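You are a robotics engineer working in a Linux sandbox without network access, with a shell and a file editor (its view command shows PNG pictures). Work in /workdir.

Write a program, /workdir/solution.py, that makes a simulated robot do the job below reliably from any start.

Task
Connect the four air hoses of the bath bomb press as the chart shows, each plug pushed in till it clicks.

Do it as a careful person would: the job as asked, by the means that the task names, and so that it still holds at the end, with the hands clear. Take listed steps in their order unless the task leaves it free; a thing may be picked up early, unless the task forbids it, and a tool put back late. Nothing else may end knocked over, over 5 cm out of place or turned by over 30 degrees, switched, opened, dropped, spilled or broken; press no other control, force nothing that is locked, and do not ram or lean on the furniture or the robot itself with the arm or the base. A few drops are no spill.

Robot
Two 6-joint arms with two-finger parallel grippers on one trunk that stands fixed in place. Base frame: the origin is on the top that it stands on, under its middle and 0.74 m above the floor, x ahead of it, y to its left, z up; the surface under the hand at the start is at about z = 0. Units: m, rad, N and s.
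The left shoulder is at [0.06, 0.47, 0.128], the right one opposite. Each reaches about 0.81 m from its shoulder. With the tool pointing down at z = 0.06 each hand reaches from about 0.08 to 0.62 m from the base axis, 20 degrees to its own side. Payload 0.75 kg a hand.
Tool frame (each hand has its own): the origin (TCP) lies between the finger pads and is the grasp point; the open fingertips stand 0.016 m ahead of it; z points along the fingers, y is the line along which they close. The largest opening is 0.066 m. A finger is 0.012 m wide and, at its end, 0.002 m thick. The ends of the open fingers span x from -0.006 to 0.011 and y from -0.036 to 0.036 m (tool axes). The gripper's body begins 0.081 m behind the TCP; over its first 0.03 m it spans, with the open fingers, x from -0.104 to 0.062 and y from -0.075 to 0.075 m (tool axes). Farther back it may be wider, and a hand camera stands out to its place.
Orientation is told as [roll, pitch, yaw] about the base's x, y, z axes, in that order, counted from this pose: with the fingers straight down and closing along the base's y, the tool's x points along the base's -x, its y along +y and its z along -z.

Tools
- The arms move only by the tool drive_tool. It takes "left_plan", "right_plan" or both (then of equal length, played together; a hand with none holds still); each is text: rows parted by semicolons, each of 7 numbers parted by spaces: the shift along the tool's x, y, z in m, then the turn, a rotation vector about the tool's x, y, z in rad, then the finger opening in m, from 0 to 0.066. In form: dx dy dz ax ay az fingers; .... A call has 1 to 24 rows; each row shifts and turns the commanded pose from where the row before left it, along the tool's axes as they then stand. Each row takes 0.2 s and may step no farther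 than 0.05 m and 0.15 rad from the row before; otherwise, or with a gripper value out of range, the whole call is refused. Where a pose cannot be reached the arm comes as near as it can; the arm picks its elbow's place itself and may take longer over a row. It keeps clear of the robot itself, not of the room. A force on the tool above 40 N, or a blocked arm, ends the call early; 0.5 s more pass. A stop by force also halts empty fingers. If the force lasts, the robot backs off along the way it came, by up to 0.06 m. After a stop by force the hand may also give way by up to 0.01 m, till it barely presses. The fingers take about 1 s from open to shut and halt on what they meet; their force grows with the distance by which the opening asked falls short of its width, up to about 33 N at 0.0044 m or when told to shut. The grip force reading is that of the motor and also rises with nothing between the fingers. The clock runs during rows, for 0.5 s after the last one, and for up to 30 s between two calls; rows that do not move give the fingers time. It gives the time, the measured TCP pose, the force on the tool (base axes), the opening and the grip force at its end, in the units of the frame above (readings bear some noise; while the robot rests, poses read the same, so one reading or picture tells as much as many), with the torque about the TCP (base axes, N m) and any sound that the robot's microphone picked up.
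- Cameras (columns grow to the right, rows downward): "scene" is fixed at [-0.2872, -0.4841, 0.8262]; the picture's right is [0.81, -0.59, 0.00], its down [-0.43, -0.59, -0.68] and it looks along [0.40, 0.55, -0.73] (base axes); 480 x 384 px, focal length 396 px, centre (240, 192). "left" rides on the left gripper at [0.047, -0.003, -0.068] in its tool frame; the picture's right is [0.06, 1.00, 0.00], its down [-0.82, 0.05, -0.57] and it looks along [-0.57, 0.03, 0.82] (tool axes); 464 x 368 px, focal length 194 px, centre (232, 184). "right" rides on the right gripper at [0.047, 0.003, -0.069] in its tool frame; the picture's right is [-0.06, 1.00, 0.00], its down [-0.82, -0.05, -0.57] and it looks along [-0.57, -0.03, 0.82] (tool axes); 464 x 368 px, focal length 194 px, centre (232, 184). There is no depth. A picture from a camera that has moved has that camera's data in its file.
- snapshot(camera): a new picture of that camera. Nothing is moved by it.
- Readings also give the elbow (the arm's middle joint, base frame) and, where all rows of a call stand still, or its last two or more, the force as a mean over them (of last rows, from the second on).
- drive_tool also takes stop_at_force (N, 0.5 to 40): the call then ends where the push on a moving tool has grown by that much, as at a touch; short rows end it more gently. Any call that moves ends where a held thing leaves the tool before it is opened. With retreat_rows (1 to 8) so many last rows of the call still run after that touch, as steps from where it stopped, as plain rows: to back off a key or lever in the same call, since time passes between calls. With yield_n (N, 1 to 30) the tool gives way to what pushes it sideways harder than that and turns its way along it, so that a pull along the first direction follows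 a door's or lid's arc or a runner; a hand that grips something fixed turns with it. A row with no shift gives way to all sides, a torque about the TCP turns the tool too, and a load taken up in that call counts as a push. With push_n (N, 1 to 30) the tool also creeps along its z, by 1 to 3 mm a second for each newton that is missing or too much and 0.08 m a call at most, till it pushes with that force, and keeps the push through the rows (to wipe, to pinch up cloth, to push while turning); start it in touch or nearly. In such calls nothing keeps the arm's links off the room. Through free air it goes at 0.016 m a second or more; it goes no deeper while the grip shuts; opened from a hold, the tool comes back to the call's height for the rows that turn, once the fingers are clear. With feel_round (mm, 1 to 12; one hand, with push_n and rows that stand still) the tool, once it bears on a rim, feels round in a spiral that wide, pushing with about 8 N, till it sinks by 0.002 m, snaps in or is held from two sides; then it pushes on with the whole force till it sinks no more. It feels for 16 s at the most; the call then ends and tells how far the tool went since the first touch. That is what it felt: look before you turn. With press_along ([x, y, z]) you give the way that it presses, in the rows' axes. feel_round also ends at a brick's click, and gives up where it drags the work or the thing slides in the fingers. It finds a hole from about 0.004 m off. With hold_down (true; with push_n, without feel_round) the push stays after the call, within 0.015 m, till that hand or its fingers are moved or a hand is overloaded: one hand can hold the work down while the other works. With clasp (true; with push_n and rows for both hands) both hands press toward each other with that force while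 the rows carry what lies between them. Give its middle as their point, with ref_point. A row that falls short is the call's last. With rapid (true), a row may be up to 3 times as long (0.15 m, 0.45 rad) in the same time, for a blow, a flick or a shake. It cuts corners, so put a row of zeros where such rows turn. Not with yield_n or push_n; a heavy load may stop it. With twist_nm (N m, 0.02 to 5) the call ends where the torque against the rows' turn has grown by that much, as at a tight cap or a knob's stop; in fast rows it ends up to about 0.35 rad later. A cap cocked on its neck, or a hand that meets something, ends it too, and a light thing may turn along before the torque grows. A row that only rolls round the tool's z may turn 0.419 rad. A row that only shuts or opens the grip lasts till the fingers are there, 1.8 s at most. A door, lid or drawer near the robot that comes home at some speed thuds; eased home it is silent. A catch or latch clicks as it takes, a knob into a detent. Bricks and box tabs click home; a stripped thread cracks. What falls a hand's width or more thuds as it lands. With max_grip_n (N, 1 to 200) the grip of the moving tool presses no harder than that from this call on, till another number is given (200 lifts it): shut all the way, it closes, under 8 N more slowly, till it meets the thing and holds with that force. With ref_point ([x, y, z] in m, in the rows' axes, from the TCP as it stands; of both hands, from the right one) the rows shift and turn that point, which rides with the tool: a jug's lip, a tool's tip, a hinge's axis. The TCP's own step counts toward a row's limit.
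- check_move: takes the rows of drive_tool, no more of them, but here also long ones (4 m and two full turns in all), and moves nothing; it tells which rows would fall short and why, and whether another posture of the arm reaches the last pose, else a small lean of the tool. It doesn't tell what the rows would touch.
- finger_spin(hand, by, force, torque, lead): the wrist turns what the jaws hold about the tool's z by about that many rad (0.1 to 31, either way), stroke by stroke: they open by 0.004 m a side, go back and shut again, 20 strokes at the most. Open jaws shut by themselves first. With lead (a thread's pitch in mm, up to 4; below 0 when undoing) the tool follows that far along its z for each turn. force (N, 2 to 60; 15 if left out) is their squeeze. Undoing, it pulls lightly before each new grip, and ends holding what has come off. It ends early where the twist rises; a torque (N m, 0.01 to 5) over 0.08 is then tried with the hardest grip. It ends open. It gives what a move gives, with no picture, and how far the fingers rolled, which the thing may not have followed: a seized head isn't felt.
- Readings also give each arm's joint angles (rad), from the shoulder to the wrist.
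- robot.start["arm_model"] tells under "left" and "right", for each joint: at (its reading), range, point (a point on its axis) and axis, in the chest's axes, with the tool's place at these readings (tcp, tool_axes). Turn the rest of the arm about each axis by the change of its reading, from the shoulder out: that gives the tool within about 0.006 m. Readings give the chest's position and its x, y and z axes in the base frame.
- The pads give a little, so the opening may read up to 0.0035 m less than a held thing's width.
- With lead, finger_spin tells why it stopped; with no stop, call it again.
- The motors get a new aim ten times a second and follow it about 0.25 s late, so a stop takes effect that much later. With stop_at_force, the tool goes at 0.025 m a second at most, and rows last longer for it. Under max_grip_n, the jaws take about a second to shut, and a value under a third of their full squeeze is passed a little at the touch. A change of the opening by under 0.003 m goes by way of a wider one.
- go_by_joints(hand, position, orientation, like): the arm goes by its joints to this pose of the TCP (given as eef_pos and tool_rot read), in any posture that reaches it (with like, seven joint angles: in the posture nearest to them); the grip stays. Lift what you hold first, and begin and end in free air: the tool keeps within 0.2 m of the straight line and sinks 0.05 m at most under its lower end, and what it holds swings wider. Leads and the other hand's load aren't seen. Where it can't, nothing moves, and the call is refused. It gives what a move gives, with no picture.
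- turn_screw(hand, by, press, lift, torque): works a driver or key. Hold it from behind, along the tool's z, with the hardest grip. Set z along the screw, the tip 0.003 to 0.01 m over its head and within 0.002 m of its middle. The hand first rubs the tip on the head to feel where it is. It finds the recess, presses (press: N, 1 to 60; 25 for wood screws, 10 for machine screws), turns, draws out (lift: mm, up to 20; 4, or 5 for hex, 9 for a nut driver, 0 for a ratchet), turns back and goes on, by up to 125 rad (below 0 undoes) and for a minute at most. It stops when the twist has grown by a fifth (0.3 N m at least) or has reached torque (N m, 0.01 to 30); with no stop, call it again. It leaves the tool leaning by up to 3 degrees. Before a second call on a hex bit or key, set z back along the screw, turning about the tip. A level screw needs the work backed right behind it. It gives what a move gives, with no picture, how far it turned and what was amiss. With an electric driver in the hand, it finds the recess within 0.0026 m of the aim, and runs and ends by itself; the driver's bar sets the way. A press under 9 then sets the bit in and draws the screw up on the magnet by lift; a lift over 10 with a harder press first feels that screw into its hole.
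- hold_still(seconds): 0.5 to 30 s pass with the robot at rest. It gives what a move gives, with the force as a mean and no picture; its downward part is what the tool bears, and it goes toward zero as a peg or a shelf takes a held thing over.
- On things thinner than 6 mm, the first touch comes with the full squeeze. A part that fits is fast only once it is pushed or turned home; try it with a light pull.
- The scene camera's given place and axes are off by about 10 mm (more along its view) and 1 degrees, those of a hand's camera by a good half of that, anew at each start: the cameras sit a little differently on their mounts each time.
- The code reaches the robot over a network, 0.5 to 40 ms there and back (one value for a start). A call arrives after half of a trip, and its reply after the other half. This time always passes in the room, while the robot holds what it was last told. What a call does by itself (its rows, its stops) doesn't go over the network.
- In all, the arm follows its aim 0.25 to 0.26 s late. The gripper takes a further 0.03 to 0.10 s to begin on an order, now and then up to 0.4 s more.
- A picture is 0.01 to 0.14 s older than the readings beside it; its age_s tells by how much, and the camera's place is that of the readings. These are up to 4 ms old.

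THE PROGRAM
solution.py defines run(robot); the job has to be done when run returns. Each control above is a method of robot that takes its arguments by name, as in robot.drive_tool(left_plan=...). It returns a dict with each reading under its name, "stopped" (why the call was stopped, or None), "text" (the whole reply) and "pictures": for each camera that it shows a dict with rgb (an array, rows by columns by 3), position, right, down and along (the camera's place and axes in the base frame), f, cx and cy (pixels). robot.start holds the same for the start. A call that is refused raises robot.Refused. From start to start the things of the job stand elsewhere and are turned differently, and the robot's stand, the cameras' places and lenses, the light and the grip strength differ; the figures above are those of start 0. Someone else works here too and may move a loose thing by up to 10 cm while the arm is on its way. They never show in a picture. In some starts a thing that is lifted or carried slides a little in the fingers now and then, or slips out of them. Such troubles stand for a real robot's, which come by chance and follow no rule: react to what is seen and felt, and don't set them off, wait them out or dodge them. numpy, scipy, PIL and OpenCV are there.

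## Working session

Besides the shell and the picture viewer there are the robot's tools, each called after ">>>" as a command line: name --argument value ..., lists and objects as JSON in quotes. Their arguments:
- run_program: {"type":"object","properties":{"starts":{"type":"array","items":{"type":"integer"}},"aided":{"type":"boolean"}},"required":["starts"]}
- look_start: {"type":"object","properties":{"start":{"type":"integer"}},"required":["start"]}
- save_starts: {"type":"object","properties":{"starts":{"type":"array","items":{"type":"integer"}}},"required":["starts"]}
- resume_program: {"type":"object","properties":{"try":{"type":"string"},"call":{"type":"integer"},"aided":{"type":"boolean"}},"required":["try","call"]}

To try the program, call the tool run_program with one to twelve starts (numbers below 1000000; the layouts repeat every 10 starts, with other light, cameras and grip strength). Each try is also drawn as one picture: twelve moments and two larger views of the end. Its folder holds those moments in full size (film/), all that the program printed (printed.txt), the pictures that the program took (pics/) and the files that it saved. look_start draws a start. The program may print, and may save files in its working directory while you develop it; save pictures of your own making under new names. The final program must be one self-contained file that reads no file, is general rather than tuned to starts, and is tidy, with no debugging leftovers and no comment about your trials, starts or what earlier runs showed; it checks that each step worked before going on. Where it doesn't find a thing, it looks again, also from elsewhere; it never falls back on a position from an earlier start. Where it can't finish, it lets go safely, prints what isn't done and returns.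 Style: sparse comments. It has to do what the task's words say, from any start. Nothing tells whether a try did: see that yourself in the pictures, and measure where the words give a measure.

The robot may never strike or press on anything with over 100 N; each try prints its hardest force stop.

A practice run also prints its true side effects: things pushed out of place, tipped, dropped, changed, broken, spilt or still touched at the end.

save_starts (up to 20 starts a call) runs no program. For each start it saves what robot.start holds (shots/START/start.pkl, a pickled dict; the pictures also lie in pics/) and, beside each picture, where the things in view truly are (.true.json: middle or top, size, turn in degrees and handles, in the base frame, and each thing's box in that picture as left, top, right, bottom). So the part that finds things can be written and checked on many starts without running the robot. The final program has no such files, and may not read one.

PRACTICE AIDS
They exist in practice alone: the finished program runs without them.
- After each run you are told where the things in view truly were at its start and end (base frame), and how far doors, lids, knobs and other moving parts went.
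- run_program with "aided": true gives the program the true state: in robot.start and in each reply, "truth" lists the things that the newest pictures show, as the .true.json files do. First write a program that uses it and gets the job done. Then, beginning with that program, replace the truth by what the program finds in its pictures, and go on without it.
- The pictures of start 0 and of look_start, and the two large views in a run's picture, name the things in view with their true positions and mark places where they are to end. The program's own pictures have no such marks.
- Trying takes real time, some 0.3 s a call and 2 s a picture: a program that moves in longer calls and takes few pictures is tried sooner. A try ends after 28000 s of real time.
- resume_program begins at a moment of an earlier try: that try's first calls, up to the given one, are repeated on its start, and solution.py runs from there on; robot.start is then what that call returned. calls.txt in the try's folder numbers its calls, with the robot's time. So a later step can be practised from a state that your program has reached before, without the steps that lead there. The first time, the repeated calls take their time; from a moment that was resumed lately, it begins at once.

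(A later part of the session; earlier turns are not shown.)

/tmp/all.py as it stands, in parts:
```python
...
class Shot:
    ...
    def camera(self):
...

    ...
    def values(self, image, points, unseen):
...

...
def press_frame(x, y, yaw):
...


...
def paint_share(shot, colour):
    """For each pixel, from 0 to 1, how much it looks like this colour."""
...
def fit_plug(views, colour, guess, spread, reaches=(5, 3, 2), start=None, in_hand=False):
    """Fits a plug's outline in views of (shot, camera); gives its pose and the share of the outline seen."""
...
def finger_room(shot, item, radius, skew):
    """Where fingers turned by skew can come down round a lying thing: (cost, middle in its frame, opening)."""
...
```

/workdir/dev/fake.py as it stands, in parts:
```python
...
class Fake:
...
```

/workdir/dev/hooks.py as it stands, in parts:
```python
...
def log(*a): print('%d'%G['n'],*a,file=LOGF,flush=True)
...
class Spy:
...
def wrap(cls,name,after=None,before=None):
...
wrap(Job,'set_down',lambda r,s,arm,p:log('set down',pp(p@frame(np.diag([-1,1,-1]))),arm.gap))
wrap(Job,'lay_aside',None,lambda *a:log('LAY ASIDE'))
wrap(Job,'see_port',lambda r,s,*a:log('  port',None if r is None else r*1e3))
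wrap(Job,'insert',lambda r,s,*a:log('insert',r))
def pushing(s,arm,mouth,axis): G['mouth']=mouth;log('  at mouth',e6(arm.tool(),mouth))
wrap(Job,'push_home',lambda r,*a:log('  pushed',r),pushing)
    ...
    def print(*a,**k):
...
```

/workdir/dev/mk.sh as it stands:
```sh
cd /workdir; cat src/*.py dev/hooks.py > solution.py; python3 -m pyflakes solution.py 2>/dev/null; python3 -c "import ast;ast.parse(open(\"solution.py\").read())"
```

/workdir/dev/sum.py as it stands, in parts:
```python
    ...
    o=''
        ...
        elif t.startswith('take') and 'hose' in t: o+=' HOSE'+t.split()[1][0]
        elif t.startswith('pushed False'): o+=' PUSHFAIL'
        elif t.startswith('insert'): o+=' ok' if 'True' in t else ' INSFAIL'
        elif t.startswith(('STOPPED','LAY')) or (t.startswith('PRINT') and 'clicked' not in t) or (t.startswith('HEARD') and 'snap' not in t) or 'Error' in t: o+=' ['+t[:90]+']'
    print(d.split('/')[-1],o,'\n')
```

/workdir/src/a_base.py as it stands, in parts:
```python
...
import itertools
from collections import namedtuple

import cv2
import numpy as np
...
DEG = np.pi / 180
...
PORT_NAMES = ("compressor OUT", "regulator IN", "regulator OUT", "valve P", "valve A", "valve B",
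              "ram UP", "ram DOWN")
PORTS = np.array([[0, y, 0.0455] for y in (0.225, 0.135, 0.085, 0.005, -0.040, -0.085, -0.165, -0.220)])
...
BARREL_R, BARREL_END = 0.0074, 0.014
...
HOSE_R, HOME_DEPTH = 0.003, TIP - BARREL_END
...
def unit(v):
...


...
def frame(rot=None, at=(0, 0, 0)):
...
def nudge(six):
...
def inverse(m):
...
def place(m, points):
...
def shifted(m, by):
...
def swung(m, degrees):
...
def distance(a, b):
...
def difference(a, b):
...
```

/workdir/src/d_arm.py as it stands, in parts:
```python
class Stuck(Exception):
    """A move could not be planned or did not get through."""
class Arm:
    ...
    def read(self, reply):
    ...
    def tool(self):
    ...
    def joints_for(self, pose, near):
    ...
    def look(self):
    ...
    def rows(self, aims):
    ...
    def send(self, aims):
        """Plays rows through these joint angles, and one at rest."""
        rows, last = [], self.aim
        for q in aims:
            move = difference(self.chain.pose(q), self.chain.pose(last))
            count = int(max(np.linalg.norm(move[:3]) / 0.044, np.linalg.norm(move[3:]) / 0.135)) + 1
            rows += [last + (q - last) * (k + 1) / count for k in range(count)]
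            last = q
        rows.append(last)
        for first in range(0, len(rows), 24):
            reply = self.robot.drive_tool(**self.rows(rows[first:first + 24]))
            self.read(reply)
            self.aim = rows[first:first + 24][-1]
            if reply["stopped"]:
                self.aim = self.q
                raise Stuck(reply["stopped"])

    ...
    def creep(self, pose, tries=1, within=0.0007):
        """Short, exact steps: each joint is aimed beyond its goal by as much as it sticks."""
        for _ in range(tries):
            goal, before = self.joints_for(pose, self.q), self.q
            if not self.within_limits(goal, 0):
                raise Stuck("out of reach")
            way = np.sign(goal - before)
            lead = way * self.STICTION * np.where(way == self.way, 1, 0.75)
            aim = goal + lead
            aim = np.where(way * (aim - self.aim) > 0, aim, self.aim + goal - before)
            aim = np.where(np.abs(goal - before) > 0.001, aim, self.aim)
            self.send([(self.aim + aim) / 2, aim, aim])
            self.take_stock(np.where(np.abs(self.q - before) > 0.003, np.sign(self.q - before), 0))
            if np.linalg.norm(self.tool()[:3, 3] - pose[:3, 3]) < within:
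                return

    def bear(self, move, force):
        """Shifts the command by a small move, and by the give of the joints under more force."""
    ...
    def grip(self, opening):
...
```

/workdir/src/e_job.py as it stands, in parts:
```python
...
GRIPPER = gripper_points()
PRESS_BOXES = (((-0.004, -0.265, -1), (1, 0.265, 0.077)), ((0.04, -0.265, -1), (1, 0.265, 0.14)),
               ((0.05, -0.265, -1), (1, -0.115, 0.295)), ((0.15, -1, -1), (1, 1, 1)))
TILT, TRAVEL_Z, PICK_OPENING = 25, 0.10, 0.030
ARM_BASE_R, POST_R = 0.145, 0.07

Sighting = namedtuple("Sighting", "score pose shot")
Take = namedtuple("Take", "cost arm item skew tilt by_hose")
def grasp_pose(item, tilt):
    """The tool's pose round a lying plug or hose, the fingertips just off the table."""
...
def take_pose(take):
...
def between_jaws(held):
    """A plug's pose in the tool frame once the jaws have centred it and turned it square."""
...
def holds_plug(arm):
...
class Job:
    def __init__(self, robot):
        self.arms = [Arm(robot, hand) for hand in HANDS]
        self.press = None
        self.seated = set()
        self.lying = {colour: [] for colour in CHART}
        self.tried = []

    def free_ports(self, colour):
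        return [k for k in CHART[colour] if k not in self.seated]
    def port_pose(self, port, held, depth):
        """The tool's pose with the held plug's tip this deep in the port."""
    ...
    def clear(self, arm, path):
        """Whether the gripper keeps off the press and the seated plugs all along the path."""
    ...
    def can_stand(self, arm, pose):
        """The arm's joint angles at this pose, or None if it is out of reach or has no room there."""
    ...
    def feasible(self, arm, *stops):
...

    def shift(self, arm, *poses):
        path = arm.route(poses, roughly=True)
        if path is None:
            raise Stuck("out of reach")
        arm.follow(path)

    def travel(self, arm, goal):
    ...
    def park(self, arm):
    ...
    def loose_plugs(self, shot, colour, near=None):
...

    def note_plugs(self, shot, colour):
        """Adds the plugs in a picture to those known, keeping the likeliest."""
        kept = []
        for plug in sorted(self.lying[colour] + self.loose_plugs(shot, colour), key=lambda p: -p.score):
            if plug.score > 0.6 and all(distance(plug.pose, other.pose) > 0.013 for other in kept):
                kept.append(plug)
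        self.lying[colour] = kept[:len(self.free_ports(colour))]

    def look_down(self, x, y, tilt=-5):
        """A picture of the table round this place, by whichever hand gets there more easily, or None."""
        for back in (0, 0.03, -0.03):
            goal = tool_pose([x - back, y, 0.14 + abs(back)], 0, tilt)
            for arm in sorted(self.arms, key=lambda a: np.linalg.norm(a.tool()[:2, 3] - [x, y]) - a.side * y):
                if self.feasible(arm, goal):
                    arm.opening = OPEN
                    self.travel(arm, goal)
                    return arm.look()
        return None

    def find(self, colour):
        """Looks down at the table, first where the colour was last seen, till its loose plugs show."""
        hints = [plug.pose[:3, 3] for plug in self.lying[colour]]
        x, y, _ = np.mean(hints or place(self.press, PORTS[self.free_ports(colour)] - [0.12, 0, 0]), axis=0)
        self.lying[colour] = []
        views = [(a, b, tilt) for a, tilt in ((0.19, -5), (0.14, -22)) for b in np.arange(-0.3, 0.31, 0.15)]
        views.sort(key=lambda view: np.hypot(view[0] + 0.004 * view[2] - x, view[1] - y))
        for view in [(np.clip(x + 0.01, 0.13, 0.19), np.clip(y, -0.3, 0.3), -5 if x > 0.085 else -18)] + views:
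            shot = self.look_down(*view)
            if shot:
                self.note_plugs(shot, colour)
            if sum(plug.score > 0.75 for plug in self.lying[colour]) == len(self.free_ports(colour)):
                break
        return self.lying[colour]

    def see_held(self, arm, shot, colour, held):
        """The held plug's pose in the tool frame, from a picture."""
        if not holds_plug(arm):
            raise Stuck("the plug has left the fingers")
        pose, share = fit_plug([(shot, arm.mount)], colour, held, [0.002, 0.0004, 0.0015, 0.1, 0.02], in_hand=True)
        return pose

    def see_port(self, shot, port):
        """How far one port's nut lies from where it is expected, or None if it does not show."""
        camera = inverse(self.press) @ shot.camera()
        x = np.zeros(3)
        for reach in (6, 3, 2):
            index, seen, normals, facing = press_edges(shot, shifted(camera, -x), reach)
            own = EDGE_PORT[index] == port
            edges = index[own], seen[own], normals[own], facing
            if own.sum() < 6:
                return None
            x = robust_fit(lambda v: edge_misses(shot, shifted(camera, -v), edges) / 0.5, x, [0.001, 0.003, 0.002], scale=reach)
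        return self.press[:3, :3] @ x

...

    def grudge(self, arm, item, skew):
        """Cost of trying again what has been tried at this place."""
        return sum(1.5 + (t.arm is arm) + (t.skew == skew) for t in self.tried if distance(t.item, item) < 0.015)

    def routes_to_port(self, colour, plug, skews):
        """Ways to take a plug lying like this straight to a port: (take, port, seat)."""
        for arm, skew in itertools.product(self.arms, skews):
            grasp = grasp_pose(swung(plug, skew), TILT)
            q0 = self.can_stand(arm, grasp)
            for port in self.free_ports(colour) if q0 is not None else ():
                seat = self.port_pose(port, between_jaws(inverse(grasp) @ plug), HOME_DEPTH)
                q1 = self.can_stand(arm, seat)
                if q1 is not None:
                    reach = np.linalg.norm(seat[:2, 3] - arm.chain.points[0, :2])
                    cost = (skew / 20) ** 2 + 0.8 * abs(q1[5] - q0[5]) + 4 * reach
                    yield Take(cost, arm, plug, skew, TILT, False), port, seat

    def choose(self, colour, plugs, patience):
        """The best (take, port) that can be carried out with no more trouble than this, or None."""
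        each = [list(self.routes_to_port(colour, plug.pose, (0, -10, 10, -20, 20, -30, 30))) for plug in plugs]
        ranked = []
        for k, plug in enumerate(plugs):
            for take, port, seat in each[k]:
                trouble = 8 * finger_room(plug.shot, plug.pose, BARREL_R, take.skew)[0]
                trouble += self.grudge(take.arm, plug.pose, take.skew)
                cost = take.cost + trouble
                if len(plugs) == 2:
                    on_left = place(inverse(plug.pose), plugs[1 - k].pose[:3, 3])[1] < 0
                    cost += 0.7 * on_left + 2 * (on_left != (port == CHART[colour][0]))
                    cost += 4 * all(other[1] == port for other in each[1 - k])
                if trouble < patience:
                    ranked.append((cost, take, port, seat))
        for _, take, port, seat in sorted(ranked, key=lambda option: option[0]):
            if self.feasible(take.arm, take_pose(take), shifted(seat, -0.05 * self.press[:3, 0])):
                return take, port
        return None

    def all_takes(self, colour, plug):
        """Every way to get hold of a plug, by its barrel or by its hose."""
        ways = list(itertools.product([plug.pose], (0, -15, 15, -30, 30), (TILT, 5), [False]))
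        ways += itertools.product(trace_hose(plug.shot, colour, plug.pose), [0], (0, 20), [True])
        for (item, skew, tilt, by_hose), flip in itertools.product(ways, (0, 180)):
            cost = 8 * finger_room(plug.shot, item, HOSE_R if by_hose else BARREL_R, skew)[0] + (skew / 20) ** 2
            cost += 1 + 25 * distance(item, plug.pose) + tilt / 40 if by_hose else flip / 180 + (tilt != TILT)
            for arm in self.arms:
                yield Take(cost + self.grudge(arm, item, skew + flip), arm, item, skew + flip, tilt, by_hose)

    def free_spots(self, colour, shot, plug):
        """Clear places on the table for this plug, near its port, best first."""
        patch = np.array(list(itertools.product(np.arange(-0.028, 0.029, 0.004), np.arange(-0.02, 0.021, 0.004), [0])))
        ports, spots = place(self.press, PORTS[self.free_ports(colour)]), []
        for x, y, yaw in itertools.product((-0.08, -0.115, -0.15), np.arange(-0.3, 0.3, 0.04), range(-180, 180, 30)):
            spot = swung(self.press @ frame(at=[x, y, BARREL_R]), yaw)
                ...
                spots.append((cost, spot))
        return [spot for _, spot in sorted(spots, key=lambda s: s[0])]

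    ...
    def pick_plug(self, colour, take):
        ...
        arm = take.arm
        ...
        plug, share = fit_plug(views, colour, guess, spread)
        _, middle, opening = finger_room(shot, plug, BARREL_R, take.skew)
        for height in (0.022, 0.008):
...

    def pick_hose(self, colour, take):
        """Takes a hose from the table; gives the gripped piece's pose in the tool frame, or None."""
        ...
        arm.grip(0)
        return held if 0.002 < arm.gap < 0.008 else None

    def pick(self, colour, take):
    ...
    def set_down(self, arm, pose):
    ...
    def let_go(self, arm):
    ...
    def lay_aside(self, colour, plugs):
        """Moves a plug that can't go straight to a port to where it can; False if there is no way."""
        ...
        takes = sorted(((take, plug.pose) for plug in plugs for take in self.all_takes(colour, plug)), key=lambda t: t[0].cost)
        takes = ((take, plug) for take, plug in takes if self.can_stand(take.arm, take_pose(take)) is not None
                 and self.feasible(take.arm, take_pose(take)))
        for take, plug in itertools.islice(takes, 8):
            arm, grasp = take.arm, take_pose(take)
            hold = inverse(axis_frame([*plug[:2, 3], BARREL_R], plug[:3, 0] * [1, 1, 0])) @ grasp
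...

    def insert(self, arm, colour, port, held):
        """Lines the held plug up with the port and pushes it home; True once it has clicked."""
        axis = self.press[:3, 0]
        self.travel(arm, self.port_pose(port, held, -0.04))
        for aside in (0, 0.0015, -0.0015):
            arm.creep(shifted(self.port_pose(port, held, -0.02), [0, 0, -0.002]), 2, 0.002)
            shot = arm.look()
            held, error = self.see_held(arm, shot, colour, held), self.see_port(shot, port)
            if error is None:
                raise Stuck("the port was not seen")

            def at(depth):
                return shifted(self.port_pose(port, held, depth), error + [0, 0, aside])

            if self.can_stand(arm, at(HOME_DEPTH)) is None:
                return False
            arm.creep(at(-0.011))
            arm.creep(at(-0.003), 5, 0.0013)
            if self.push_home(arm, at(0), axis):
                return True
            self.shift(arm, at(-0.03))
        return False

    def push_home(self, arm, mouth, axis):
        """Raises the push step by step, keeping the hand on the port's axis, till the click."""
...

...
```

```bash
cd /workdir && python3 - <<'EOF'
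p='src/e_job.py';s=open(p).read()
def rep(a,b,n=1):
    global s
    assert s.count(a)>=1,a
    s=s.replace(a,b)
def between(a,b,new):
    global s
    i=s.index(a);j=s.index(b,i) if b else len(s);s=s[:i]+new+s[j:]
rep("PRESS_BOXES = (((-0.004,","PRESS_BOXES = (((-0.001,")
rep("TILT, TRAVEL_Z, PICK_OPENING = 25, 0.10, 0.030\nARM_BASE_R, POST_R = 0.145, 0.07","TILTS, TRAVEL_Z, PICK_OPENING = (25, 32), 0.10, 0.030\nARM_BASE_R, POST_R = 0.15, 0.07")
rep('''        self.tried = []
''','''        self.tried = []
        self.searches = 0
''')
rep('''    def shift(self, arm, *poses):''','''    def can_take(self, take, *then):
        """Whether the arm can make this grasp, with some room to spare from the robot's body, and go on."""
        grasp = take_pose(take)
        post, base = -grasp[:2, 3], take.arm.chain.points[0, :2] - grasp[:2, 3]
        inward = unit(post if np.hypot(*post) < np.hypot(*base) else base)
        return (self.can_stand(take.arm, grasp) is not None
                and self.feasible(take.arm, shifted(grasp, [*0.008 * inward, -0.007])) and self.feasible(take.arm, grasp, *then))

    def shift(self, arm, *poses):''')
between("    def note_plugs(","    def look_down(",'''    def note_plugs(self, shot, colour):
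        """Adds the plugs in a picture to those known, keeping the likeliest."""
        def trust(plug):
            return plug.score - 0.08 * sum(distance(take.item, plug.pose) < 0.015 for take in self.tried)

        kept = []
        for plug in sorted(self.lying[colour] + self.loose_plugs(shot, colour), key=trust, reverse=True):
            if plug.score > 0.5 and all(distance(plug.pose, other.pose) > 0.013 for other in kept):
                kept.append(plug)
        self.lying[colour] = kept[:len(self.free_ports(colour))]

''')
rep('''        self.lying[colour] = []
        views =''','''        y += (0, 0.07, -0.07)[self.searches % 3]
        self.searches += 1
        self.lying[colour] = []
        views =''')
rep("if sum(plug.score > 0.75 for","if sum(plug.score > 0.82 for")
between("        pose, share = fit_plug([(shot, arm.mount)]","    def see_port(",'''        pose, share = fit_plug([(shot, arm.mount)], colour, held, [0.002, 0.0004, 0.0015, 0.1, 0.02], in_hand=True)
        for slide, sink, tip in itertools.product((-0.007, 0, 0.007), (-0.003, 0.003), (-0.25, 0, 0.25)) if share < 0.8 else ():
            other, better = fit_plug([(shot, arm.mount)], colour, held, [0.006, 0.0004, 0.003, 0.2, 0.02],
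                                     start=held @ nudge([slide, 0, sink, 0, tip, 0]), in_hand=True)
            if better > share + 0.05:
                pose, share = other, better
        return pose

''')
rep('''    def grudge(self''','''    def burial(self, colour):
        """How much this hose, once connected, would lie on the other loose plugs or across their way."""
        legs, total = PORTS[list(CHART[colour]), 1], 0.15 * list(CHART).index(colour)
        for other in CHART:
            for plug in self.lying[other] if other != colour and self.free_ports(other) else ():
                x, y, _ = place(inverse(self.press), plug.pose[:3, 3])
                low, high = sorted((y, PORTS[self.free_ports(other), 1].mean()))
                total += np.clip((x + 0.22) / 0.12, 0, 1) * ((legs > low - 0.025) & (legs < high + 0.025)).sum()
        return total

    def grudge(self''')
between("        for arm, skew in itertools.product(self.arms, skews):","    def choose(",'''        for arm, skew, tilt in itertools.product(self.arms, skews, TILTS):
            grasp = grasp_pose(swung(plug, skew), tilt)
            q0 = self.can_stand(arm, grasp)
            for port in self.free_ports(colour) if q0 is not None else ():
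                seat = self.port_pose(port, between_jaws(inverse(grasp) @ plug), HOME_DEPTH)
                q1 = self.can_stand(arm, seat)
                if q1 is not None:
                    reach = np.linalg.norm(seat[:2, 3] - arm.chain.points[0, :2])
                    cost = (skew / 20) ** 2 + 0.8 * abs(q1[5] - q0[5]) + 4 * reach + 30 * max(reach - 0.55, 0)
                    cost += 0.8 * (tilt != TILTS[PORT_NAMES[port].startswith("ram")])
                    yield Take(cost, arm, plug, skew, tilt, False), port, seat

''')
rep("cost += 0.7 * on_left + 2 *","cost += 2.5 * on_left + 2.5 *")
rep("            if self.feasible(take.arm, take_pose(take), shifted(seat, -0.05 * self.press[:3, 0])):","            if self.can_take(take, shifted(seat, -0.05 * self.press[:3, 0])):")
rep("(0, -15, 15, -30, 30), (TILT, 5), [False])","(0, -15, 15, -30, 30), (25, 5), [False])")
rep("flip / 180 + (tilt != TILT)","flip / 180 + (25 - tilt) / 20")
between("        for x, y, yaw in itertools.product((-0.08","        return [spot for",'''        for x, y, yaw in itertools.product(np.arange(-0.22, -0.07, 0.035), np.arange(-0.36, 0.33, 0.04), range(-180, 180, 30)):
            spot = swung(self.press @ frame(at=[x, y, BARREL_R]), yaw)
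            cost = 20 * shot.values(shot.clutter, place(spot, patch), 0.15).mean() + abs(yaw) / 150
            cost += 3 * np.linalg.norm(ports - spot[:3, 3], axis=1).min() + 10 * distance(spot, plug)
            cost += np.linalg.norm(difference(spot, plug)[3:])
            roomy = min(np.linalg.norm(spot[:2, 3] - arm.chain.points[0, :2]) for arm in self.arms) > ARM_BASE_R + 0.04
            if roomy and spot[0, 3] > 0.09 and np.hypot(*spot[:2, 3]) > 0.145 and distance(spot, plug) > 0.05:
                spots.append((cost, spot))
''')
between("        _, middle, opening = finger_room(shot, plug, BARREL_R","    def pick_hose(",'''        skew = (take.skew + difference(take.item, plug)[5] / DEG).round()
        _, middle, opening = finger_room(shot, plug, BARREL_R, skew)
        for height in (0.022, 0.008):
            if share < 0.4:
                return None
            arm.creep(shifted(grasp_pose(plug @ middle, take.tilt), [0, 0, height]), 2 + (opening < 0.027), 0.002)
            shot = arm.look()
            views.append((shot, shot.camera()))
            plug, share = fit_plug(views, colour, guess, spread, start=plug)
            if abs(opening - arm.opening) > 0.003:
                arm.grip(opening)
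        if not arm.creep(grasp_pose(plug @ middle, take.tilt), 2, 0.004):
            return None
        held = between_jaws(inverse(arm.tool()) @ plug)
        arm.grip(0)
        return held if holds_plug(arm) else None

''')
rep("0.002 < arm.gap < 0.008","0.0005 < arm.gap < 0.008")
between("        takes = ((take, plug) for take, plug in takes if","            arm, grasp = take.arm",'''        for take, plug in itertools.islice((t for t in takes if self.can_take(t[0])), 8):
''')
between("    def insert(","    def push_home(",'''    def insert(self, arm, colour, port, held):
        """Lines the held plug up with the port and pushes it home; True once it has clicked."""
        for aside in (0, 0.0015, -0.0015):
            arm.creep(shifted(self.port_pose(port, held, -0.02), [0, 0, -0.002]), 2, 0.002)
            shot = arm.look()
            held, error = self.see_held(arm, shot, colour, held), self.see_port(shot, port)
            if error is None:
                raise Stuck("the port was not seen")

            def at(depth):
                return shifted(self.port_pose(port, held, depth), error + [0, 0, aside])

            if not self.clear(arm, [arm.joints_for(at(HOME_DEPTH), arm.q)]):
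                raise Stuck("the plug sits badly in the fingers")
            arm.creep(at(-0.011))
            arm.creep(at(-0.003), 5, 0.0013)
            if self.push_home(arm, at(0)):
                return True
            self.shift(arm, at(-0.03))
        return False

''')
between("    def push_home(",None,'''    def push_home(self, arm, mouth):
        """Raises the push step by step, keeping the hand on the port's axis, till the click."""
        axis, clicks = self.press[:3, 0], arm.clicks
        with suppress(Stuck):
            arm.creep(shifted(mouth, 0.002 * axis))
            push, last = 0, (arm.tool()[:3, 3] - mouth[:3, 3]) @ axis
            while arm.clicks == clicks and push < 27 and -arm.force @ axis < 33:
                miss = difference(mouth, arm.tool())
                depth = -miss[:3] @ axis
                if push >= 9 and depth < 0.0025 or depth > 0.018 or not holds_plug(arm):
                    break
                miss[:3] += axis * (2 * depth - last)
                arm.bear(miss * [1, 1, 1, 0.7, 0.7, 0.7], 2.25 * axis)
                push, last = push + 2.25, depth
        arm.send([arm.q])
        if arm.clicks == clicks:
            return False
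        home = arm.tool()
        arm.bear(np.zeros(6), -9 * axis)
        fast = (home[:3, 3] - arm.tool()[:3, 3]) @ axis < 0.006
        arm.send([arm.q])
        return fast

    def deliver(self, arm, colour, port, held, rest):
        """Plugs in what the hand holds; if that fails, lays it down with the tool at the pose rest."""
        try:
            self.travel(arm, self.port_pose(port, held, -0.04))
            if self.insert(arm, colour, port, held):
                self.seated.add(port)
                print(f"{colour} plug clicked into {PORT_NAMES[port]}")
        except Stuck as trouble:
            print(f"{colour} plug for {PORT_NAMES[port]}: {trouble}")
        if port not in self.seated and holds_plug(arm):
            if distance(arm.tool(), self.port_pose(port, held, 0)) < 0.02:
                self.shift(arm, self.port_pose(port, held, -0.03))
            self.set_down(arm, rest)
        self.let_go(arm)

    def check_port(self, colour, port):
        """Looks whether the port holds its plug; one that is not home is drawn out and plugged in anew."""
        seat = self.press @ frame(at=PORTS[port] - [BARREL_END, 0, 0])
        shot = self.look_down(seat[0, 3] - 0.11, seat[1, 3])
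        if shot is None:
            return
        barrel = place(seat, list(itertools.product((-0.004, 0, 0.004, 0.008), (-0.004, 0, 0.004), [0.003])))
        if shot.values(paint_share(shot, colour), barrel, 1).mean() < 0.65:
            return self.seated.discard(port)
        plug, _ = max((fit_plug([(shot, shot.camera())], colour, seat, [0.005, 0.0015, 0.001, 0.03, 0.03],
                                start=seat @ frame(at=[-out, 0, 0])) for out in (0, 0.006)), key=lambda fit: fit[1])
        if port in self.seated and distance(plug, seat) < 0.005:
            return
        self.seated.discard(port)
        grasp, arm = grasp_pose(plug, TILTS[1]), self.arms[int(seat[1, 3] < 0)]
        if self.feasible(arm, grasp):
            arm.opening = PICK_OPENING
            self.travel(arm, shifted(grasp, [0, 0, 0.02]))
            arm.creep(grasp, 3, 0.0015)
            held = between_jaws(inverse(arm.tool()) @ plug)
            arm.grip(0)
            self.shift(arm, self.port_pose(port, held, -0.03))
            self.deliver(arm, colour, port, held, shifted(grasp, [-0.09, 0, BARREL_R - PORTS[port, 2]]))

    def connect(self, colour):
        """One attempt at one plug of this colour."""
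        plugs = self.find(colour)
        if not plugs:
            raise Stuck("no loose plug was seen")
        choice = self.choose(colour, plugs, 5.5)
        if choice is None and self.lay_aside(colour, plugs):
            return
        choice = choice or self.choose(colour, plugs, np.inf)
        if choice is None:
            raise Stuck("no plug is within reach")
        take, port = choice
        held = self.pick(colour, take)
        if held is None:
            return self.let_go(take.arm)
        self.deliver(take.arm, colour, port, held, take_pose(take))
        if port not in self.seated:
            self.check_port(colour, port)
        if port in self.seated:
            self.lying[colour], self.searches = [plug for plug in plugs if plug.pose is not take.item], 0

    def attempt(self, step, *arguments):
        """Runs a step; if it gets stuck, says why and frees the hands."""
        try:
            step(*arguments)
        except Stuck as trouble:
            print(*arguments[:1], "stuck:", trouble)
            for arm in self.arms:
                with suppress(Stuck):
                    if arm.opening == 0 or arm.tool()[2, 3] < TRAVEL_Z - 0.02:
                        self.let_go(arm)

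    def work(self):
        """Connects hose after hose, looks all ports over, and goes back to what is missing."""
        for _ in range(3):
            waiting = [colour for colour in CHART if self.free_ports(colour)]
            while waiting:
                colour = min(waiting, key=self.burial)
                waiting.remove(colour)
                for _ in range(7):
                    if self.free_ports(colour):
                        self.attempt(self.connect, colour)
            for colour, port in sorted(((c, k) for c in CHART for k in CHART[c]), key=lambda pair: pair[1]):
                self.attempt(self.check_port, colour, port)
            if len(self.seated) == len(PORTS):
                return


def run(robot):
    job = Job(robot)
    for _ in range(2):
        if job.press is None:
            job.attempt(job.survey)
    if job.press is not None:
        job.work()
    for arm in job.arms:
        job.attempt(lambda: job.park(arm))
    missing = [f"{colour} plug in {PORT_NAMES[port]}" for colour in CHART for port in job.free_ports(colour)]
    print("Not done: " + ", ".join(missing) if missing else "All four hoses are connected.")
''')
open(p,'w').write(s)
p='src/a_base.py';s=open(p).read()
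rep("from collections import namedtuple\n","from collections import namedtuple\nfrom contextlib import suppress\n")
open(p,'w').write(s)
p='src/d_arm.py';s=open(p).read()
rep('''            reply = self.robot.drive_tool(**self.rows(rows[first:first + 24]))
''','''            try:
                reply = self.robot.drive_tool(**self.rows(rows[first:first + 24]))
            except self.robot.Refused as refusal:
                raise Stuck(str(refusal)) from None
''')
rep('''            if np.linalg.norm(self.tool()[:3, 3] - pose[:3, 3]) < within:
                return
''','''            if distance(self.tool(), pose) < within:
                return True
        return False
''')
rep('"""Short, exact steps: each joint is aimed beyond its goal by as much as it sticks."""','"""Short, exact steps, each joint aimed beyond its goal by as much as it sticks; True once there."""')
open(p,'w').write(s)
p='dev/hooks.py';s=open(p).read()
rep("def pushing(s,arm,mouth,axis)","def pushing(s,arm,mouth)")
rep("wrap(Job,'lay_aside'","wrap(Job,'check_port',lambda r,s,c,k:log('checked',k,k in s.seated),lambda s,c,k:G.update(colour=c))\nwrap(Job,'lay_aside'")
open(p,'w').write(s)
p='dev/sum.py';s=open(p).read()
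rep("        elif t.startswith('pushed False')","        elif t.startswith('checked') and 'False' in t: o+=' EMPTY'+t.split()[1]\n        elif t.startswith('pushed False')")
rep("t.startswith(('STOPPED','LAY'))","t.startswith('LAY')")
rep("'clicked' not in t)","'clicked' not in t and 'All four' not in t)")
rep("o+=' ['+t[:90]+']'","o+=' ['+t.replace('stopped in ','').replace('PRINT ','')[:110]+']'")
open(p,'w').write(s)
EOF
bash dev/mk.sh; cat > /tmp/t5.py <<'EOF'
exec(open('/workdir/dev/fake.py').read())
import json
for n,L in enumerate(json.load(open('/workdir/dev/layouts.json'))):
    J=Job(Fake());b=[l for l in L if l[0]=='bath'][0];J.press=press_frame(b[1]-.0865,b[2],b[3]*DEG)
    for c,x,y,a in L:
        if c!='bath': J.lying[c].append(Sighting(1,press_frame(x,y,a*DEG),None))
    W=list(CHART);o=''
    while W:
        c=min(W,key=J.burial);o+=' %s %s'%(c,[round(float(J.burial(w)),1) for w in W]);W.remove(c);J.seated|=set(CHART[c])
    print(n,o)
EOF
python3 /tmp/t5.py
```

```text
0  red [1.4, 3.8, 0.3, 1.8] black [0.0, 1.0, 0.4] yellow [0.1, 0.4] blue [0.4]
1  black [0.0, 1.9, 0.3, 0.5] yellow [0.1, 0.3, 0.5] red [0.3, 0.5] blue [0.4]
2  black [0.0, 1.7, 2.4, 0.7] yellow [0.1, 2.4, 0.7] red [0.4, 0.7] blue [0.4]
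3  black [0.3, 0.9, 2.2, 0.8] blue [0.9, 2.2, 0.8] yellow [0.9, 2.2] red [0.3]
4  black [0.0, 1.0, 0.3, 0.5] yellow [0.1, 0.3, 0.5] red [0.3, 0.5] blue [0.4]
5  black [0.0, 0.1, 2.4, 2.6] yellow [0.1, 2.4, 2.6] red [0.4, 0.6] blue [0.4]
6  black [0.0, 1.2, 1.5, 0.4] yellow [0.1, 1.5, 0.4] blue [0.5, 0.4] red [0.3]
7  black [0.0, 1.0, 2.1, 1.2] yellow [0.2, 2.1, 1.2] red [0.3, 0.5] blue [0.4]
8  red [2.0, 0.6, 0.3, 0.7] yellow [2.0, 0.4, 0.4] black [0.0, 0.4] blue [0.4]
9  black [0.0, 2.3, 3.2, 0.8] yellow [0.5, 3.2, 0.8] blue [1.2, 0.8] red [0.3]
```

>>> run_program --starts '[20,21,22,23,24,25,26,27,28,29]' --aided true

```text
start 20: the program ran to its end; ended at 537 s after 438 calls; force stops 1, the hardest at 40 N; side effects: none; picture: runs/019_start20/film.png
truly, at the start (base frame, m): black air hose middle [0.102, -0.077, 0.005]; black hose plug middle [0.078, 0.042, 0.007], turned 1.0 degrees; black hose plug middle [0.119, 0.042, 0.007], turned 0.0 degrees; yellow air hose middle [0.154, -0.113, 0.004]; yellow hose plug middle [0.157, 0.005, 0.007], turned -8.0 degrees; yellow hose plug middle [0.196, -0.002, 0.007], turned -8.0 degrees; red air hose middle [0.119, -0.015, 0.004]; red hose plug middle [0.11, 0.134, 0.007], turned -2.0 degrees; red hose plug middle [0.15, 0.132, 0.007], turned -2.0 degrees; blue air hose middle [0.155, -0.278, 0.003]; blue hose plug middle [0.055, -0.313, 0.008], turned 102.0 degrees; blue hose plug middle [0.049, -0.272, 0.007], turned 98.0 degrees; bath bomb press middle [0.355, 0.014, 0.144], turned -89.0 degrees; kitchen roll middle [0.384, 0.44, 0.115], turned 110.0 degrees; box lid middle [0.394, 0.59, 0.057], turned -95.0 degrees; gift box middle [0.394, 0.59, 0.029], turned -95.0 degrees
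truly, at the end (base frame, m): black air hose middle [0.228, 0.134, 0.032]; black hose plug middle [0.251, 0.236, 0.045], turned -88.0 degrees; black hose plug middle [0.253, 0.147, 0.045], turned -88.0 degrees; yellow air hose middle [0.173, 0.015, 0.024]; yellow hose plug middle [0.255, 0.016, 0.045], turned 84.0 degrees; yellow hose plug middle [0.253, 0.097, 0.045], turned 94.0 degrees; red air hose middle [0.197, -0.046, 0.024]; red hose plug middle [0.256, -0.028, 0.045], turned -87.0 degrees; red hose plug middle [0.259, -0.208, 0.045], turned -87.0 degrees; blue air hose middle [0.162, -0.13, 0.022]; blue hose plug middle [0.257, -0.073, 0.045], turned -90.0 degrees; blue hose plug middle [0.259, -0.153, 0.045], turned -90.0 degrees; kitchen roll middle [0.384, 0.44, 0.115], turned 110.0 degrees; box lid middle [0.394, 0.59, 0.057], turned -95.0 degrees; gift box middle [0.394, 0.59, 0.029], turned -95.0 degrees; box lid middle [0.284, 0.72, 0.057], turned -86.0 degrees
seated 8 cpu 30

start 21: the program ran to its end; ended at 424 s after 354 calls; force stops 0; side effects: none; picture: runs/019_start21/film.png
truly, at the start (base frame, m): black air hose middle [0.225, 0.006, 0.003]; black hose plug middle [0.225, 0.125, 0.007], turned 9.0 degrees; yellow air hose middle [0.17, -0.077, 0.003]; yellow hose plug middle [0.171, 0.035, 0.007], turned 13.0 degrees; red air hose middle [0.104, -0.198, 0.005]; red hose plug middle [0.062, -0.056, 0.007], turned 11.0 degrees; red hose plug middle [0.102, -0.049, 0.007], turned 11.0 degrees; blue air hose middle [0.163, -0.266, 0.014]; blue hose plug middle [0.066, -0.299, 0.007], turned 91.0 degrees; blue hose plug middle [0.066, -0.26, 0.008], turned 88.0 degrees; bath bomb press middle [0.398,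 0.017, 0.144], turned -90.0 degrees; kitchen roll middle [0.434, 0.44, 0.115], turned 110.0 degrees
truly, at the end (base frame, m): black air hose middle [0.189, 0.172, 0.02]; black hose plug middle [0.298, 0.152, 0.045], turned -90.0 degrees; yellow air hose middle [0.195, 0.056, 0.021]; yellow hose plug middle [0.298, 0.022, 0.045], turned -90.0 degrees; red air hose middle [0.171, -0.1, 0.022]; red hose plug middle [0.298, -0.023, 0.045], turned -93.0 degrees; red hose plug middle [0.297, -0.203, 0.045], turned 116.0 degrees; blue air hose middle [0.208, -0.121, 0.027]; blue hose plug middle [0.298, -0.068, 0.046], turned 98.0 degrees; blue hose plug middle [0.299, -0.148, 0.045], turned 90.0 degrees; kitchen roll middle [0.434, 0.44, 0.115], turned 110.0 degrees; box lid middle [0.444, 0.59, 0.057], turned -95.0 degrees; gift box middle [0.444, 0.59, 0.029], turned -95.0 degrees; box lid middle [0.334, 0.72, 0.057], turned -86.0 degrees
seated 8 cpu 27

start 22: the program ran to its end; ended at 460 s after 430 calls; force stops 0; side effects: none; picture: runs/019_start22/film.png
truly, at the start (base frame, m): black air hose middle [0.211, -0.057, 0.003]; black hose plug middle [0.145, 0.042, 0.007], turned 26.0 degrees; black hose plug middle [0.181, 0.06, 0.007], turned 26.0 degrees; yellow air hose middle [0.192, -0.133, 0.005]; yellow hose plug middle [0.199, -0.016, 0.007], turned -8.0 degrees; yellow hose plug middle [0.241, -0.024, 0.007], turned -8.0 degrees; red air hose middle [0.035, -0.191, 0.003]; red hose plug middle [0.07, -0.047, 0.007], turned -19.0 degrees; red hose plug middle [0.108, -0.06, 0.007], turned -19.0 degrees; blue air hose middle [0.195, -0.323, 0.003]; blue hose plug middle [0.094, -0.354, 0.007], turned 99.0 degrees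; blue hose plug middle [0.089, -0.312, 0.007], turned 97.0 degrees; bath bomb press middle [0.38, 0.011, 0.144], turned -88.0 degrees; kitchen roll middle [0.434, 0.39, 0.115], turned 110.0 degrees
truly, at the end (base frame, m): black air hose middle [0.174, 0.151, 0.018]; black hose plug middle [0.273, 0.233, 0.045], turned -88.0 degrees; black hose plug middle [0.275, 0.143, 0.045], turned -88.0 degrees; yellow air hose middle [0.166, 0.042, 0.022]; yellow hose plug middle [0.278, 0.093, 0.045], turned -87.0 degrees; yellow hose plug middle [0.28, 0.013, 0.045], turned -88.0 degrees; red air hose middle [0.146, -0.128, 0.015]; red hose plug middle [0.281, -0.032, 0.045], turned -84.0 degrees; red hose plug middle [0.288, -0.212, 0.045], turned -81.0 degrees; blue air hose middle [0.185, -0.12, 0.024]; blue hose plug middle [0.283, -0.077, 0.045], turned -88.0 degrees; blue hose plug middle [0.287, -0.157, 0.045], turned -88.0 degrees; kitchen roll middle [0.434, 0.39, 0.115], turned 110.0 degrees
seated 8 cpu 28

start 23: the program ran to its end; ended at 485 s after 388 calls; force stops 1, the hardest at 40 N; side effects: none; picture: runs/019_start23/film.png
truly, at the start (base frame, m): black air hose middle [0.207, 0.107, 0.003]; black hose plug middle [0.162, 0.221, 0.007], turned 11.0 degrees; black hose plug middle [0.202, 0.226, 0.007], turned 12.0 degrees; yellow air hose middle [0.222, -0.08, 0.007]; yellow hose plug middle [0.177, 0.033, 0.008], turned 20.0 degrees; yellow hose plug middle [0.219, 0.034, 0.009], turned 1.0 degrees; red air hose middle [0.159, 0.028, 0.003]; red hose plug middle [0.072, 0.148, 0.007], turned 32.0 degrees; red hose plug middle [0.106, 0.169, 0.007], turned 32.0 degrees; blue air hose middle [0.183, -0.297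, 0.003]; blue hose plug middle [0.082, -0.266, 0.007], turned 64.0 degrees; blue hose plug middle [0.102, -0.228, 0.007], turned 63.0 degrees; bath bomb press middle [0.379, 0.07, 0.144], turned -86.0 degrees; kitchen roll middle [0.434, 0.49, 0.115], turned 110.0 degrees
truly, at the end (base frame, m): black air hose middle [0.17, 0.195, 0.021]; black hose plug middle [0.265, 0.197, 0.045], turned -83.0 degrees; yellow air hose middle [0.2, 0.043, 0.03]; yellow hose plug middle [0.273, 0.147, 0.045], turned -84.0 degrees; yellow hose plug middle [0.279, 0.067, 0.045], turned -84.0 degrees; red air hose middle [0.242, -0.078, 0.018]; red hose plug middle [0.283, 0.022, 0.045], turned -89.0 degrees; red hose plug middle [0.296, -0.157, 0.045], turned 95.0 degrees; blue air hose middle [0.259, -0.103, 0.022]; blue hose plug middle [0.286, -0.023, 0.045], turned -85.0 degrees; blue hose plug middle [0.292, -0.102, 0.045], turned -86.0 degrees; kitchen roll middle [0.434, 0.49, 0.115], turned 110.0 degrees; bath bomb press middle [0.379, 0.07, 0.144], turned -86.0 degrees; box lid middle [0.444, 0.64, 0.057], turned -95.0 degrees; gift box middle [0.444, 0.64, 0.029], turned -95.0 degrees
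seated 8 cpu 27

start 24: the program ran to its end; ended at 454 s after 389 calls; force stops 0; side effects: none; picture: runs/019_start24/film.png
truly, at the start (base frame, m): black air hose middle [0.165, -0.017, 0.003]; black hose plug middle [0.176, 0.103, 0.007], turned -13.0 degrees; black hose plug middle [0.215, 0.093, 0.007], turned -14.0 degrees; yellow air hose middle [0.203, -0.132, 0.003]; yellow hose plug middle [0.201, -0.015, 0.008], turned 1.0 degrees; yellow hose plug middle [0.238, -0.019, 0.007], turned -7.0 degrees; red air hose middle [0.085, -0.204, 0.003]; red hose plug middle [0.064, -0.056, 0.007], turned 1.0 degrees; red hose plug middle [0.104, -0.055, 0.007], turned 1.0 degrees; blue air hose middle [0.184, -0.337, 0.004]; blue hose plug middle [0.079, -0.356, 0.007], turned 90.0 degrees; blue hose plug middle [0.081, -0.307, 0.008], turned 85.0 degrees; bath bomb press middle [0.407, -0.022, 0.144], turned -94.0 degrees; kitchen roll middle [0.434, 0.39, 0.115], turned 110.0 degrees
truly, at the end (base frame, m): black air hose middle [0.206, 0.156, 0.021]; black hose plug middle [0.322, 0.209, 0.045], turned -94.0 degrees; black hose plug middle [0.317, 0.119, 0.045], turned -93.0 degrees; yellow air hose middle [0.199, 0.02, 0.022]; yellow hose plug middle [0.313, 0.069, 0.045], turned -94.0 degrees; yellow hose plug middle [0.308, -0.011, 0.045], turned -93.0 degrees; red air hose middle [0.171, -0.141, 0.015]; red hose plug middle [0.305, -0.056, 0.045], turned -89.0 degrees; red hose plug middle [0.294, -0.235, 0.045], turned -94.0 degrees; blue air hose middle [0.201, -0.141, 0.03]; blue hose plug middle [0.302, -0.101, 0.045], turned 93.0 degrees; blue hose plug middle [0.297, -0.181, 0.045], turned -94.0 degrees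; kitchen roll middle [0.434, 0.39, 0.115], turned 110.0 degrees; bath bomb press middle [0.407, -0.022, 0.144], turned -94.0 degrees
seated 8 cpu 28

start 25: the program ran to its end; ended at 365 s after 316 calls; force stops 0; side effects: none; picture: runs/019_start25/film.png
truly, at the start (base frame, m): black air hose middle [0.11, 0.0, 0.003]; black hose plug middle [0.152, 0.114, 0.007], turned -29.0 degrees; black hose plug middle [0.186, 0.094, 0.007], turned -29.0 degrees; yellow air hose middle [0.242, -0.235, 0.004]; yellow hose plug middle [0.207, -0.122, 0.007], turned 9.0 degrees; yellow hose plug middle [0.247, -0.116, 0.007], turned 9.0 degrees; red air hose middle [0.061, -0.227, 0.003]; red hose plug middle [0.059, -0.079, 0.011], turned 0.0 degrees; red hose plug middle [0.102, -0.082, 0.008], turned -7.0 degrees; blue air hose middle [0.189, -0.301, 0.004]; blue hose plug middle [0.093, -0.349, 0.007], turned 108.0 degrees; blue hose plug middle [0.088, -0.318, 0.007], turned 115.0 degrees; bath bomb press middle [0.387, -0.033, 0.144], turned -89.0 degrees; kitchen roll middle [0.434, 0.39, 0.115], turned 110.0 degrees
truly, at the end (base frame, m): black air hose middle [0.169, 0.132, 0.022]; black hose plug middle [0.282, 0.189, 0.045], turned -89.0 degrees; black hose plug middle [0.283, 0.1, 0.045], turned -88.0 degrees; yellow air hose middle [0.203, -0.038, 0.017]; yellow hose plug middle [0.285, 0.049, 0.045], turned -87.0 degrees; yellow hose plug middle [0.287, -0.03, 0.045], turned -85.0 degrees; red air hose middle [0.152, -0.179, 0.017]; red hose plug middle [0.288, -0.076, 0.045], turned -90.0 degrees; red hose plug middle [0.293, -0.255, 0.045], turned -88.0 degrees; blue air hose middle [0.245, -0.147, 0.02]; blue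 hose plug middle [0.29, -0.121, 0.045], turned -88.0 degrees; blue hose plug middle [0.29, -0.2, 0.045], turned -91.0 degrees; kitchen roll middle [0.434, 0.39, 0.115], turned 110.0 degrees; box lid middle [0.444, 0.54, 0.057], turned -95.0 degrees; gift box middle [0.444, 0.54, 0.029], turned -95.0 degrees; bath bomb press middle [0.387, -0.033, 0.144], turned -89.0 degrees
seated 8 cpu 21

start 26: the program ran to its end; ended at 416 s after 360 calls; force stops 0; side effects: none; picture: runs/019_start26/film.png
truly, at the start (base frame, m): black air hose middle [0.139, 0.051, 0.005]; black hose plug middle [0.155, 0.169, 0.007], turned -15.0 degrees; black hose plug middle [0.193, 0.159, 0.007], turned -15.0 degrees; yellow air hose middle [0.175, -0.038, 0.006]; yellow hose plug middle [0.204, 0.076, 0.007], turned -22.0 degrees; yellow hose plug middle [0.241, 0.061, 0.007], turned -22.0 degrees; red air hose middle [0.134, 0.01, 0.004]; red hose plug middle [0.063, 0.142, 0.007], turned 22.0 degrees; red hose plug middle [0.101, 0.156, 0.007], turned 21.0 degrees; blue air hose middle [0.197, -0.298, 0.003]; blue hose plug middle [0.091, -0.296, 0.007], turned 80.0 degrees; blue hose plug middle [0.1, -0.254, 0.007], turned 78.0 degrees; bath bomb press middle [0.411, 0.084, 0.144], turned -93.0 degrees; kitchen roll middle [0.434, 0.49, 0.115], turned 110.0 degrees; box lid middle [0.444, 0.64, 0.057], turned -95.0 degrees
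truly, at the end (base frame, m): black air hose middle [0.265, 0.194, 0.029]; black hose plug middle [0.318, 0.224, 0.045], turned -91.0 degrees; yellow air hose middle [0.264, 0.088, 0.03]; yellow hose plug middle [0.316, 0.175, 0.045], turned -93.0 degrees; yellow hose plug middle [0.311, 0.095, 0.045], turned -93.0 degrees; red air hose middle [0.271, 0.03, 0.034]; red hose plug middle [0.309, 0.05, 0.045], turned -92.0 degrees; red hose plug middle [0.297, -0.129, 0.045], turned -96.0 degrees; blue air hose middle [0.208, -0.043, 0.019]; blue hose plug middle [0.306, 0.005, 0.045], turned -94.0 degrees; blue hose plug middle [0.301, -0.075, 0.045], turned -93.0 degrees; kitchen roll middle [0.434, 0.49, 0.115], turned 110.0 degrees; bath bomb press middle [0.411, 0.084, 0.144], turned -93.0 degrees; box lid middle [0.444, 0.64, 0.057], turned -95.0 degrees; gift box middle [0.444, 0.64, 0.029], turned -95.0 degrees
seated 8 cpu 25

start 27: the program ran to its end; ended at 459 s after 378 calls; force stops 0; side effects: none; picture: runs/019_start27/film.png
truly, at the start (base frame, m): black air hose middle [0.141, 0.065, 0.003]; black hose plug middle [0.129, 0.185, 0.007], turned -3.0 degrees; black hose plug middle [0.169, 0.183, 0.007], turned -3.0 degrees; yellow air hose middle [0.275, -0.07, 0.003]; yellow hose plug middle [0.2, 0.021, 0.007], turned 31.0 degrees; yellow hose plug middle [0.235, 0.041, 0.007], turned 30.0 degrees; red air hose middle [0.078, -0.059, 0.003]; red hose plug middle [0.071, 0.089, 0.007], turned -2.0 degrees; red hose plug middle [0.11, 0.087, 0.007], turned -2.0 degrees; blue air hose middle [0.168, -0.274, 0.003]; blue hose plug middle [0.062, -0.273, 0.007], turned 81.0 degrees; blue hose plug middle [0.071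, -0.231, 0.007], turned 79.0 degrees; kitchen roll middle [0.434, 0.49, 0.115], turned 110.0 degrees; bath bomb press middle [0.412, 0.104, 0.144], turned -87.0 degrees
truly, at the end (base frame, m): black air hose middle [0.191, 0.255, 0.021]; black hose plug middle [0.299, 0.323, 0.045], turned -87.0 degrees; black hose plug middle [0.305, 0.233, 0.045], turned -87.0 degrees; yellow air hose middle [0.208, 0.11, 0.022]; yellow hose plug middle [0.308, 0.183, 0.045], turned -87.0 degrees; yellow hose plug middle [0.313, 0.104, 0.045], turned -87.0 degrees; red air hose middle [0.182, -0.044, 0.016]; red hose plug middle [0.315, 0.058, 0.045], turned -81.0 degrees; red hose plug middle [0.326, -0.121, 0.045], turned -87.0 degrees; blue air hose middle [0.221, -0.04, 0.023]; blue hose plug middle [0.316, 0.013, 0.045], turned -86.0 degrees; blue hose plug middle [0.322, -0.066, 0.045], turned -86.0 degrees; kitchen roll middle [0.434, 0.49, 0.115], turned 110.0 degrees; bath bomb press middle [0.412, 0.104, 0.144], turned -87.0 degrees; box lid middle [0.444, 0.64, 0.057], turned -95.0 degrees; gift box middle [0.444, 0.64, 0.029], turned -95.0 degrees
seated 8 cpu 24

start 28: the program ran to its end; ended at 458 s after 412 calls; force stops 0; side effects: none; picture: runs/019_start28/film.png
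truly, at the start (base frame, m): black air hose middle [0.132, 0.041, 0.003]; black hose plug middle [0.105, 0.158, 0.007], turned 5.0 degrees; black hose plug middle [0.144, 0.161, 0.007], turned 5.0 degrees; yellow air hose middle [0.168, 0.09, 0.007]; yellow hose plug middle [0.197, 0.205, 0.007], turned -26.0 degrees; yellow hose plug middle [0.233, 0.188, 0.007], turned -26.0 degrees; red air hose middle [0.082, -0.092, 0.003]; red hose plug middle [0.099, 0.057, 0.007], turned 1.0 degrees; blue air hose middle [0.156, -0.276, 0.003]; blue hose plug middle [0.055, -0.257, 0.007], turned 73.0 degrees; bath bomb press middle [0.38, 0.045, 0.144], turned -92.0 degrees; kitchen roll middle [0.434, 0.49, 0.115], turned 110.0 degrees
truly, at the end (base frame, m): black air hose middle [0.183, 0.193, 0.022]; black hose plug middle [0.287, 0.273, 0.046], turned -93.0 degrees; black hose plug middle [0.284, 0.183, 0.045], turned -93.0 degrees; yellow air hose middle [0.182, 0.135, 0.02]; yellow hose plug middle [0.282, 0.133, 0.045], turned -92.0 degrees; yellow hose plug middle [0.28, 0.053, 0.045], turned -91.0 degrees; red air hose middle [0.137, -0.083, 0.015]; red hose plug middle [0.279, 0.008, 0.045], turned 86.0 degrees; red hose plug middle [0.273, -0.171, 0.045], turned -91.0 degrees; blue air hose middle [0.177, -0.081, 0.023]; blue hose plug middle [0.278, -0.037, 0.045], turned -92.0 degrees; blue hose plug middle [0.275, -0.116, 0.045], turned -92.0 degrees; kitchen roll middle [0.434, 0.49, 0.115], turned 110.0 degrees; bath bomb press middle [0.38, 0.045, 0.144], turned -92.0 degrees; box lid middle [0.444, 0.64, 0.057], turned -95.0 degrees; gift box middle [0.444, 0.64, 0.029], turned -95.0 degrees
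seated 8 cpu 28

start 29: the program ran to its end; ended at 1196 s after 1305 calls; force stops 2, the hardest at 204 N; side effects: red hose b is still touched; red hose is still touched; picture: runs/019_start29/film.png
truly, at the start (base frame, m): black air hose middle [0.213, 0.048, 0.005]; black hose plug middle [0.163, 0.157, 0.007], turned 15.0 degrees; black hose plug middle [0.201, 0.167, 0.007], turned 15.0 degrees; yellow air hose middle [0.214, -0.094, 0.003]; yellow hose plug middle [0.187, 0.021, 0.007], turned 5.0 degrees; yellow hose plug middle [0.227, 0.024, 0.007], turned 4.0 degrees; red air hose middle [0.064, -0.074, 0.003]; red hose plug middle [0.064, 0.074, 0.007], turned -5.0 degrees; red hose plug middle [0.104, 0.071, 0.007], turned -5.0 degrees; blue air hose middle [0.208, -0.285, 0.003]; blue hose plug middle [0.102, -0.284, 0.007], turned 81.0 degrees; blue hose plug middle [0.11, -0.242, 0.007], turned 79.0 degrees; bath bomb press middle [0.371, 0.067, 0.144], turned -92.0 degrees; kitchen roll middle [0.434, 0.49, 0.115], turned 110.0 degrees
truly, at the end (base frame, m): black air hose middle [0.168, 0.235, 0.02]; black hose plug middle [0.28, 0.296, 0.045], turned -91.0 degrees; black hose plug middle [0.276, 0.206, 0.045], turned -92.0 degrees; yellow air hose middle [0.194, 0.003, 0.034]; yellow hose plug middle [0.233, -0.077, 0.008], turned 127.0 degrees; yellow hose plug middle [0.271, 0.076, 0.045], turned -92.0 degrees; red air hose middle [0.172, -0.276, 0.145]; red hose plug middle [0.262, -0.148, 0.045], turned 87.0 degrees; red hose plug middle [0.2, -0.335, 0.225], turned -139.0 degrees; blue air hose middle [0.17, -0.064, 0.021]; blue hose plug middle [0.268, -0.014, 0.045], turned -92.0 degrees; blue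 hose plug middle [0.265, -0.093, 0.045], turned -92.0 degrees; kitchen roll middle [0.434, 0.49, 0.115], turned 110.0 degrees; bath bomb press middle [0.371, 0.067, 0.144], turned -92.0 degrees; box lid middle [0.444, 0.64, 0.057], turned -95.0 degrees; gift box middle [0.444, 0.64, 0.029], turned -95.0 degrees
seated 6 cpu 78
```

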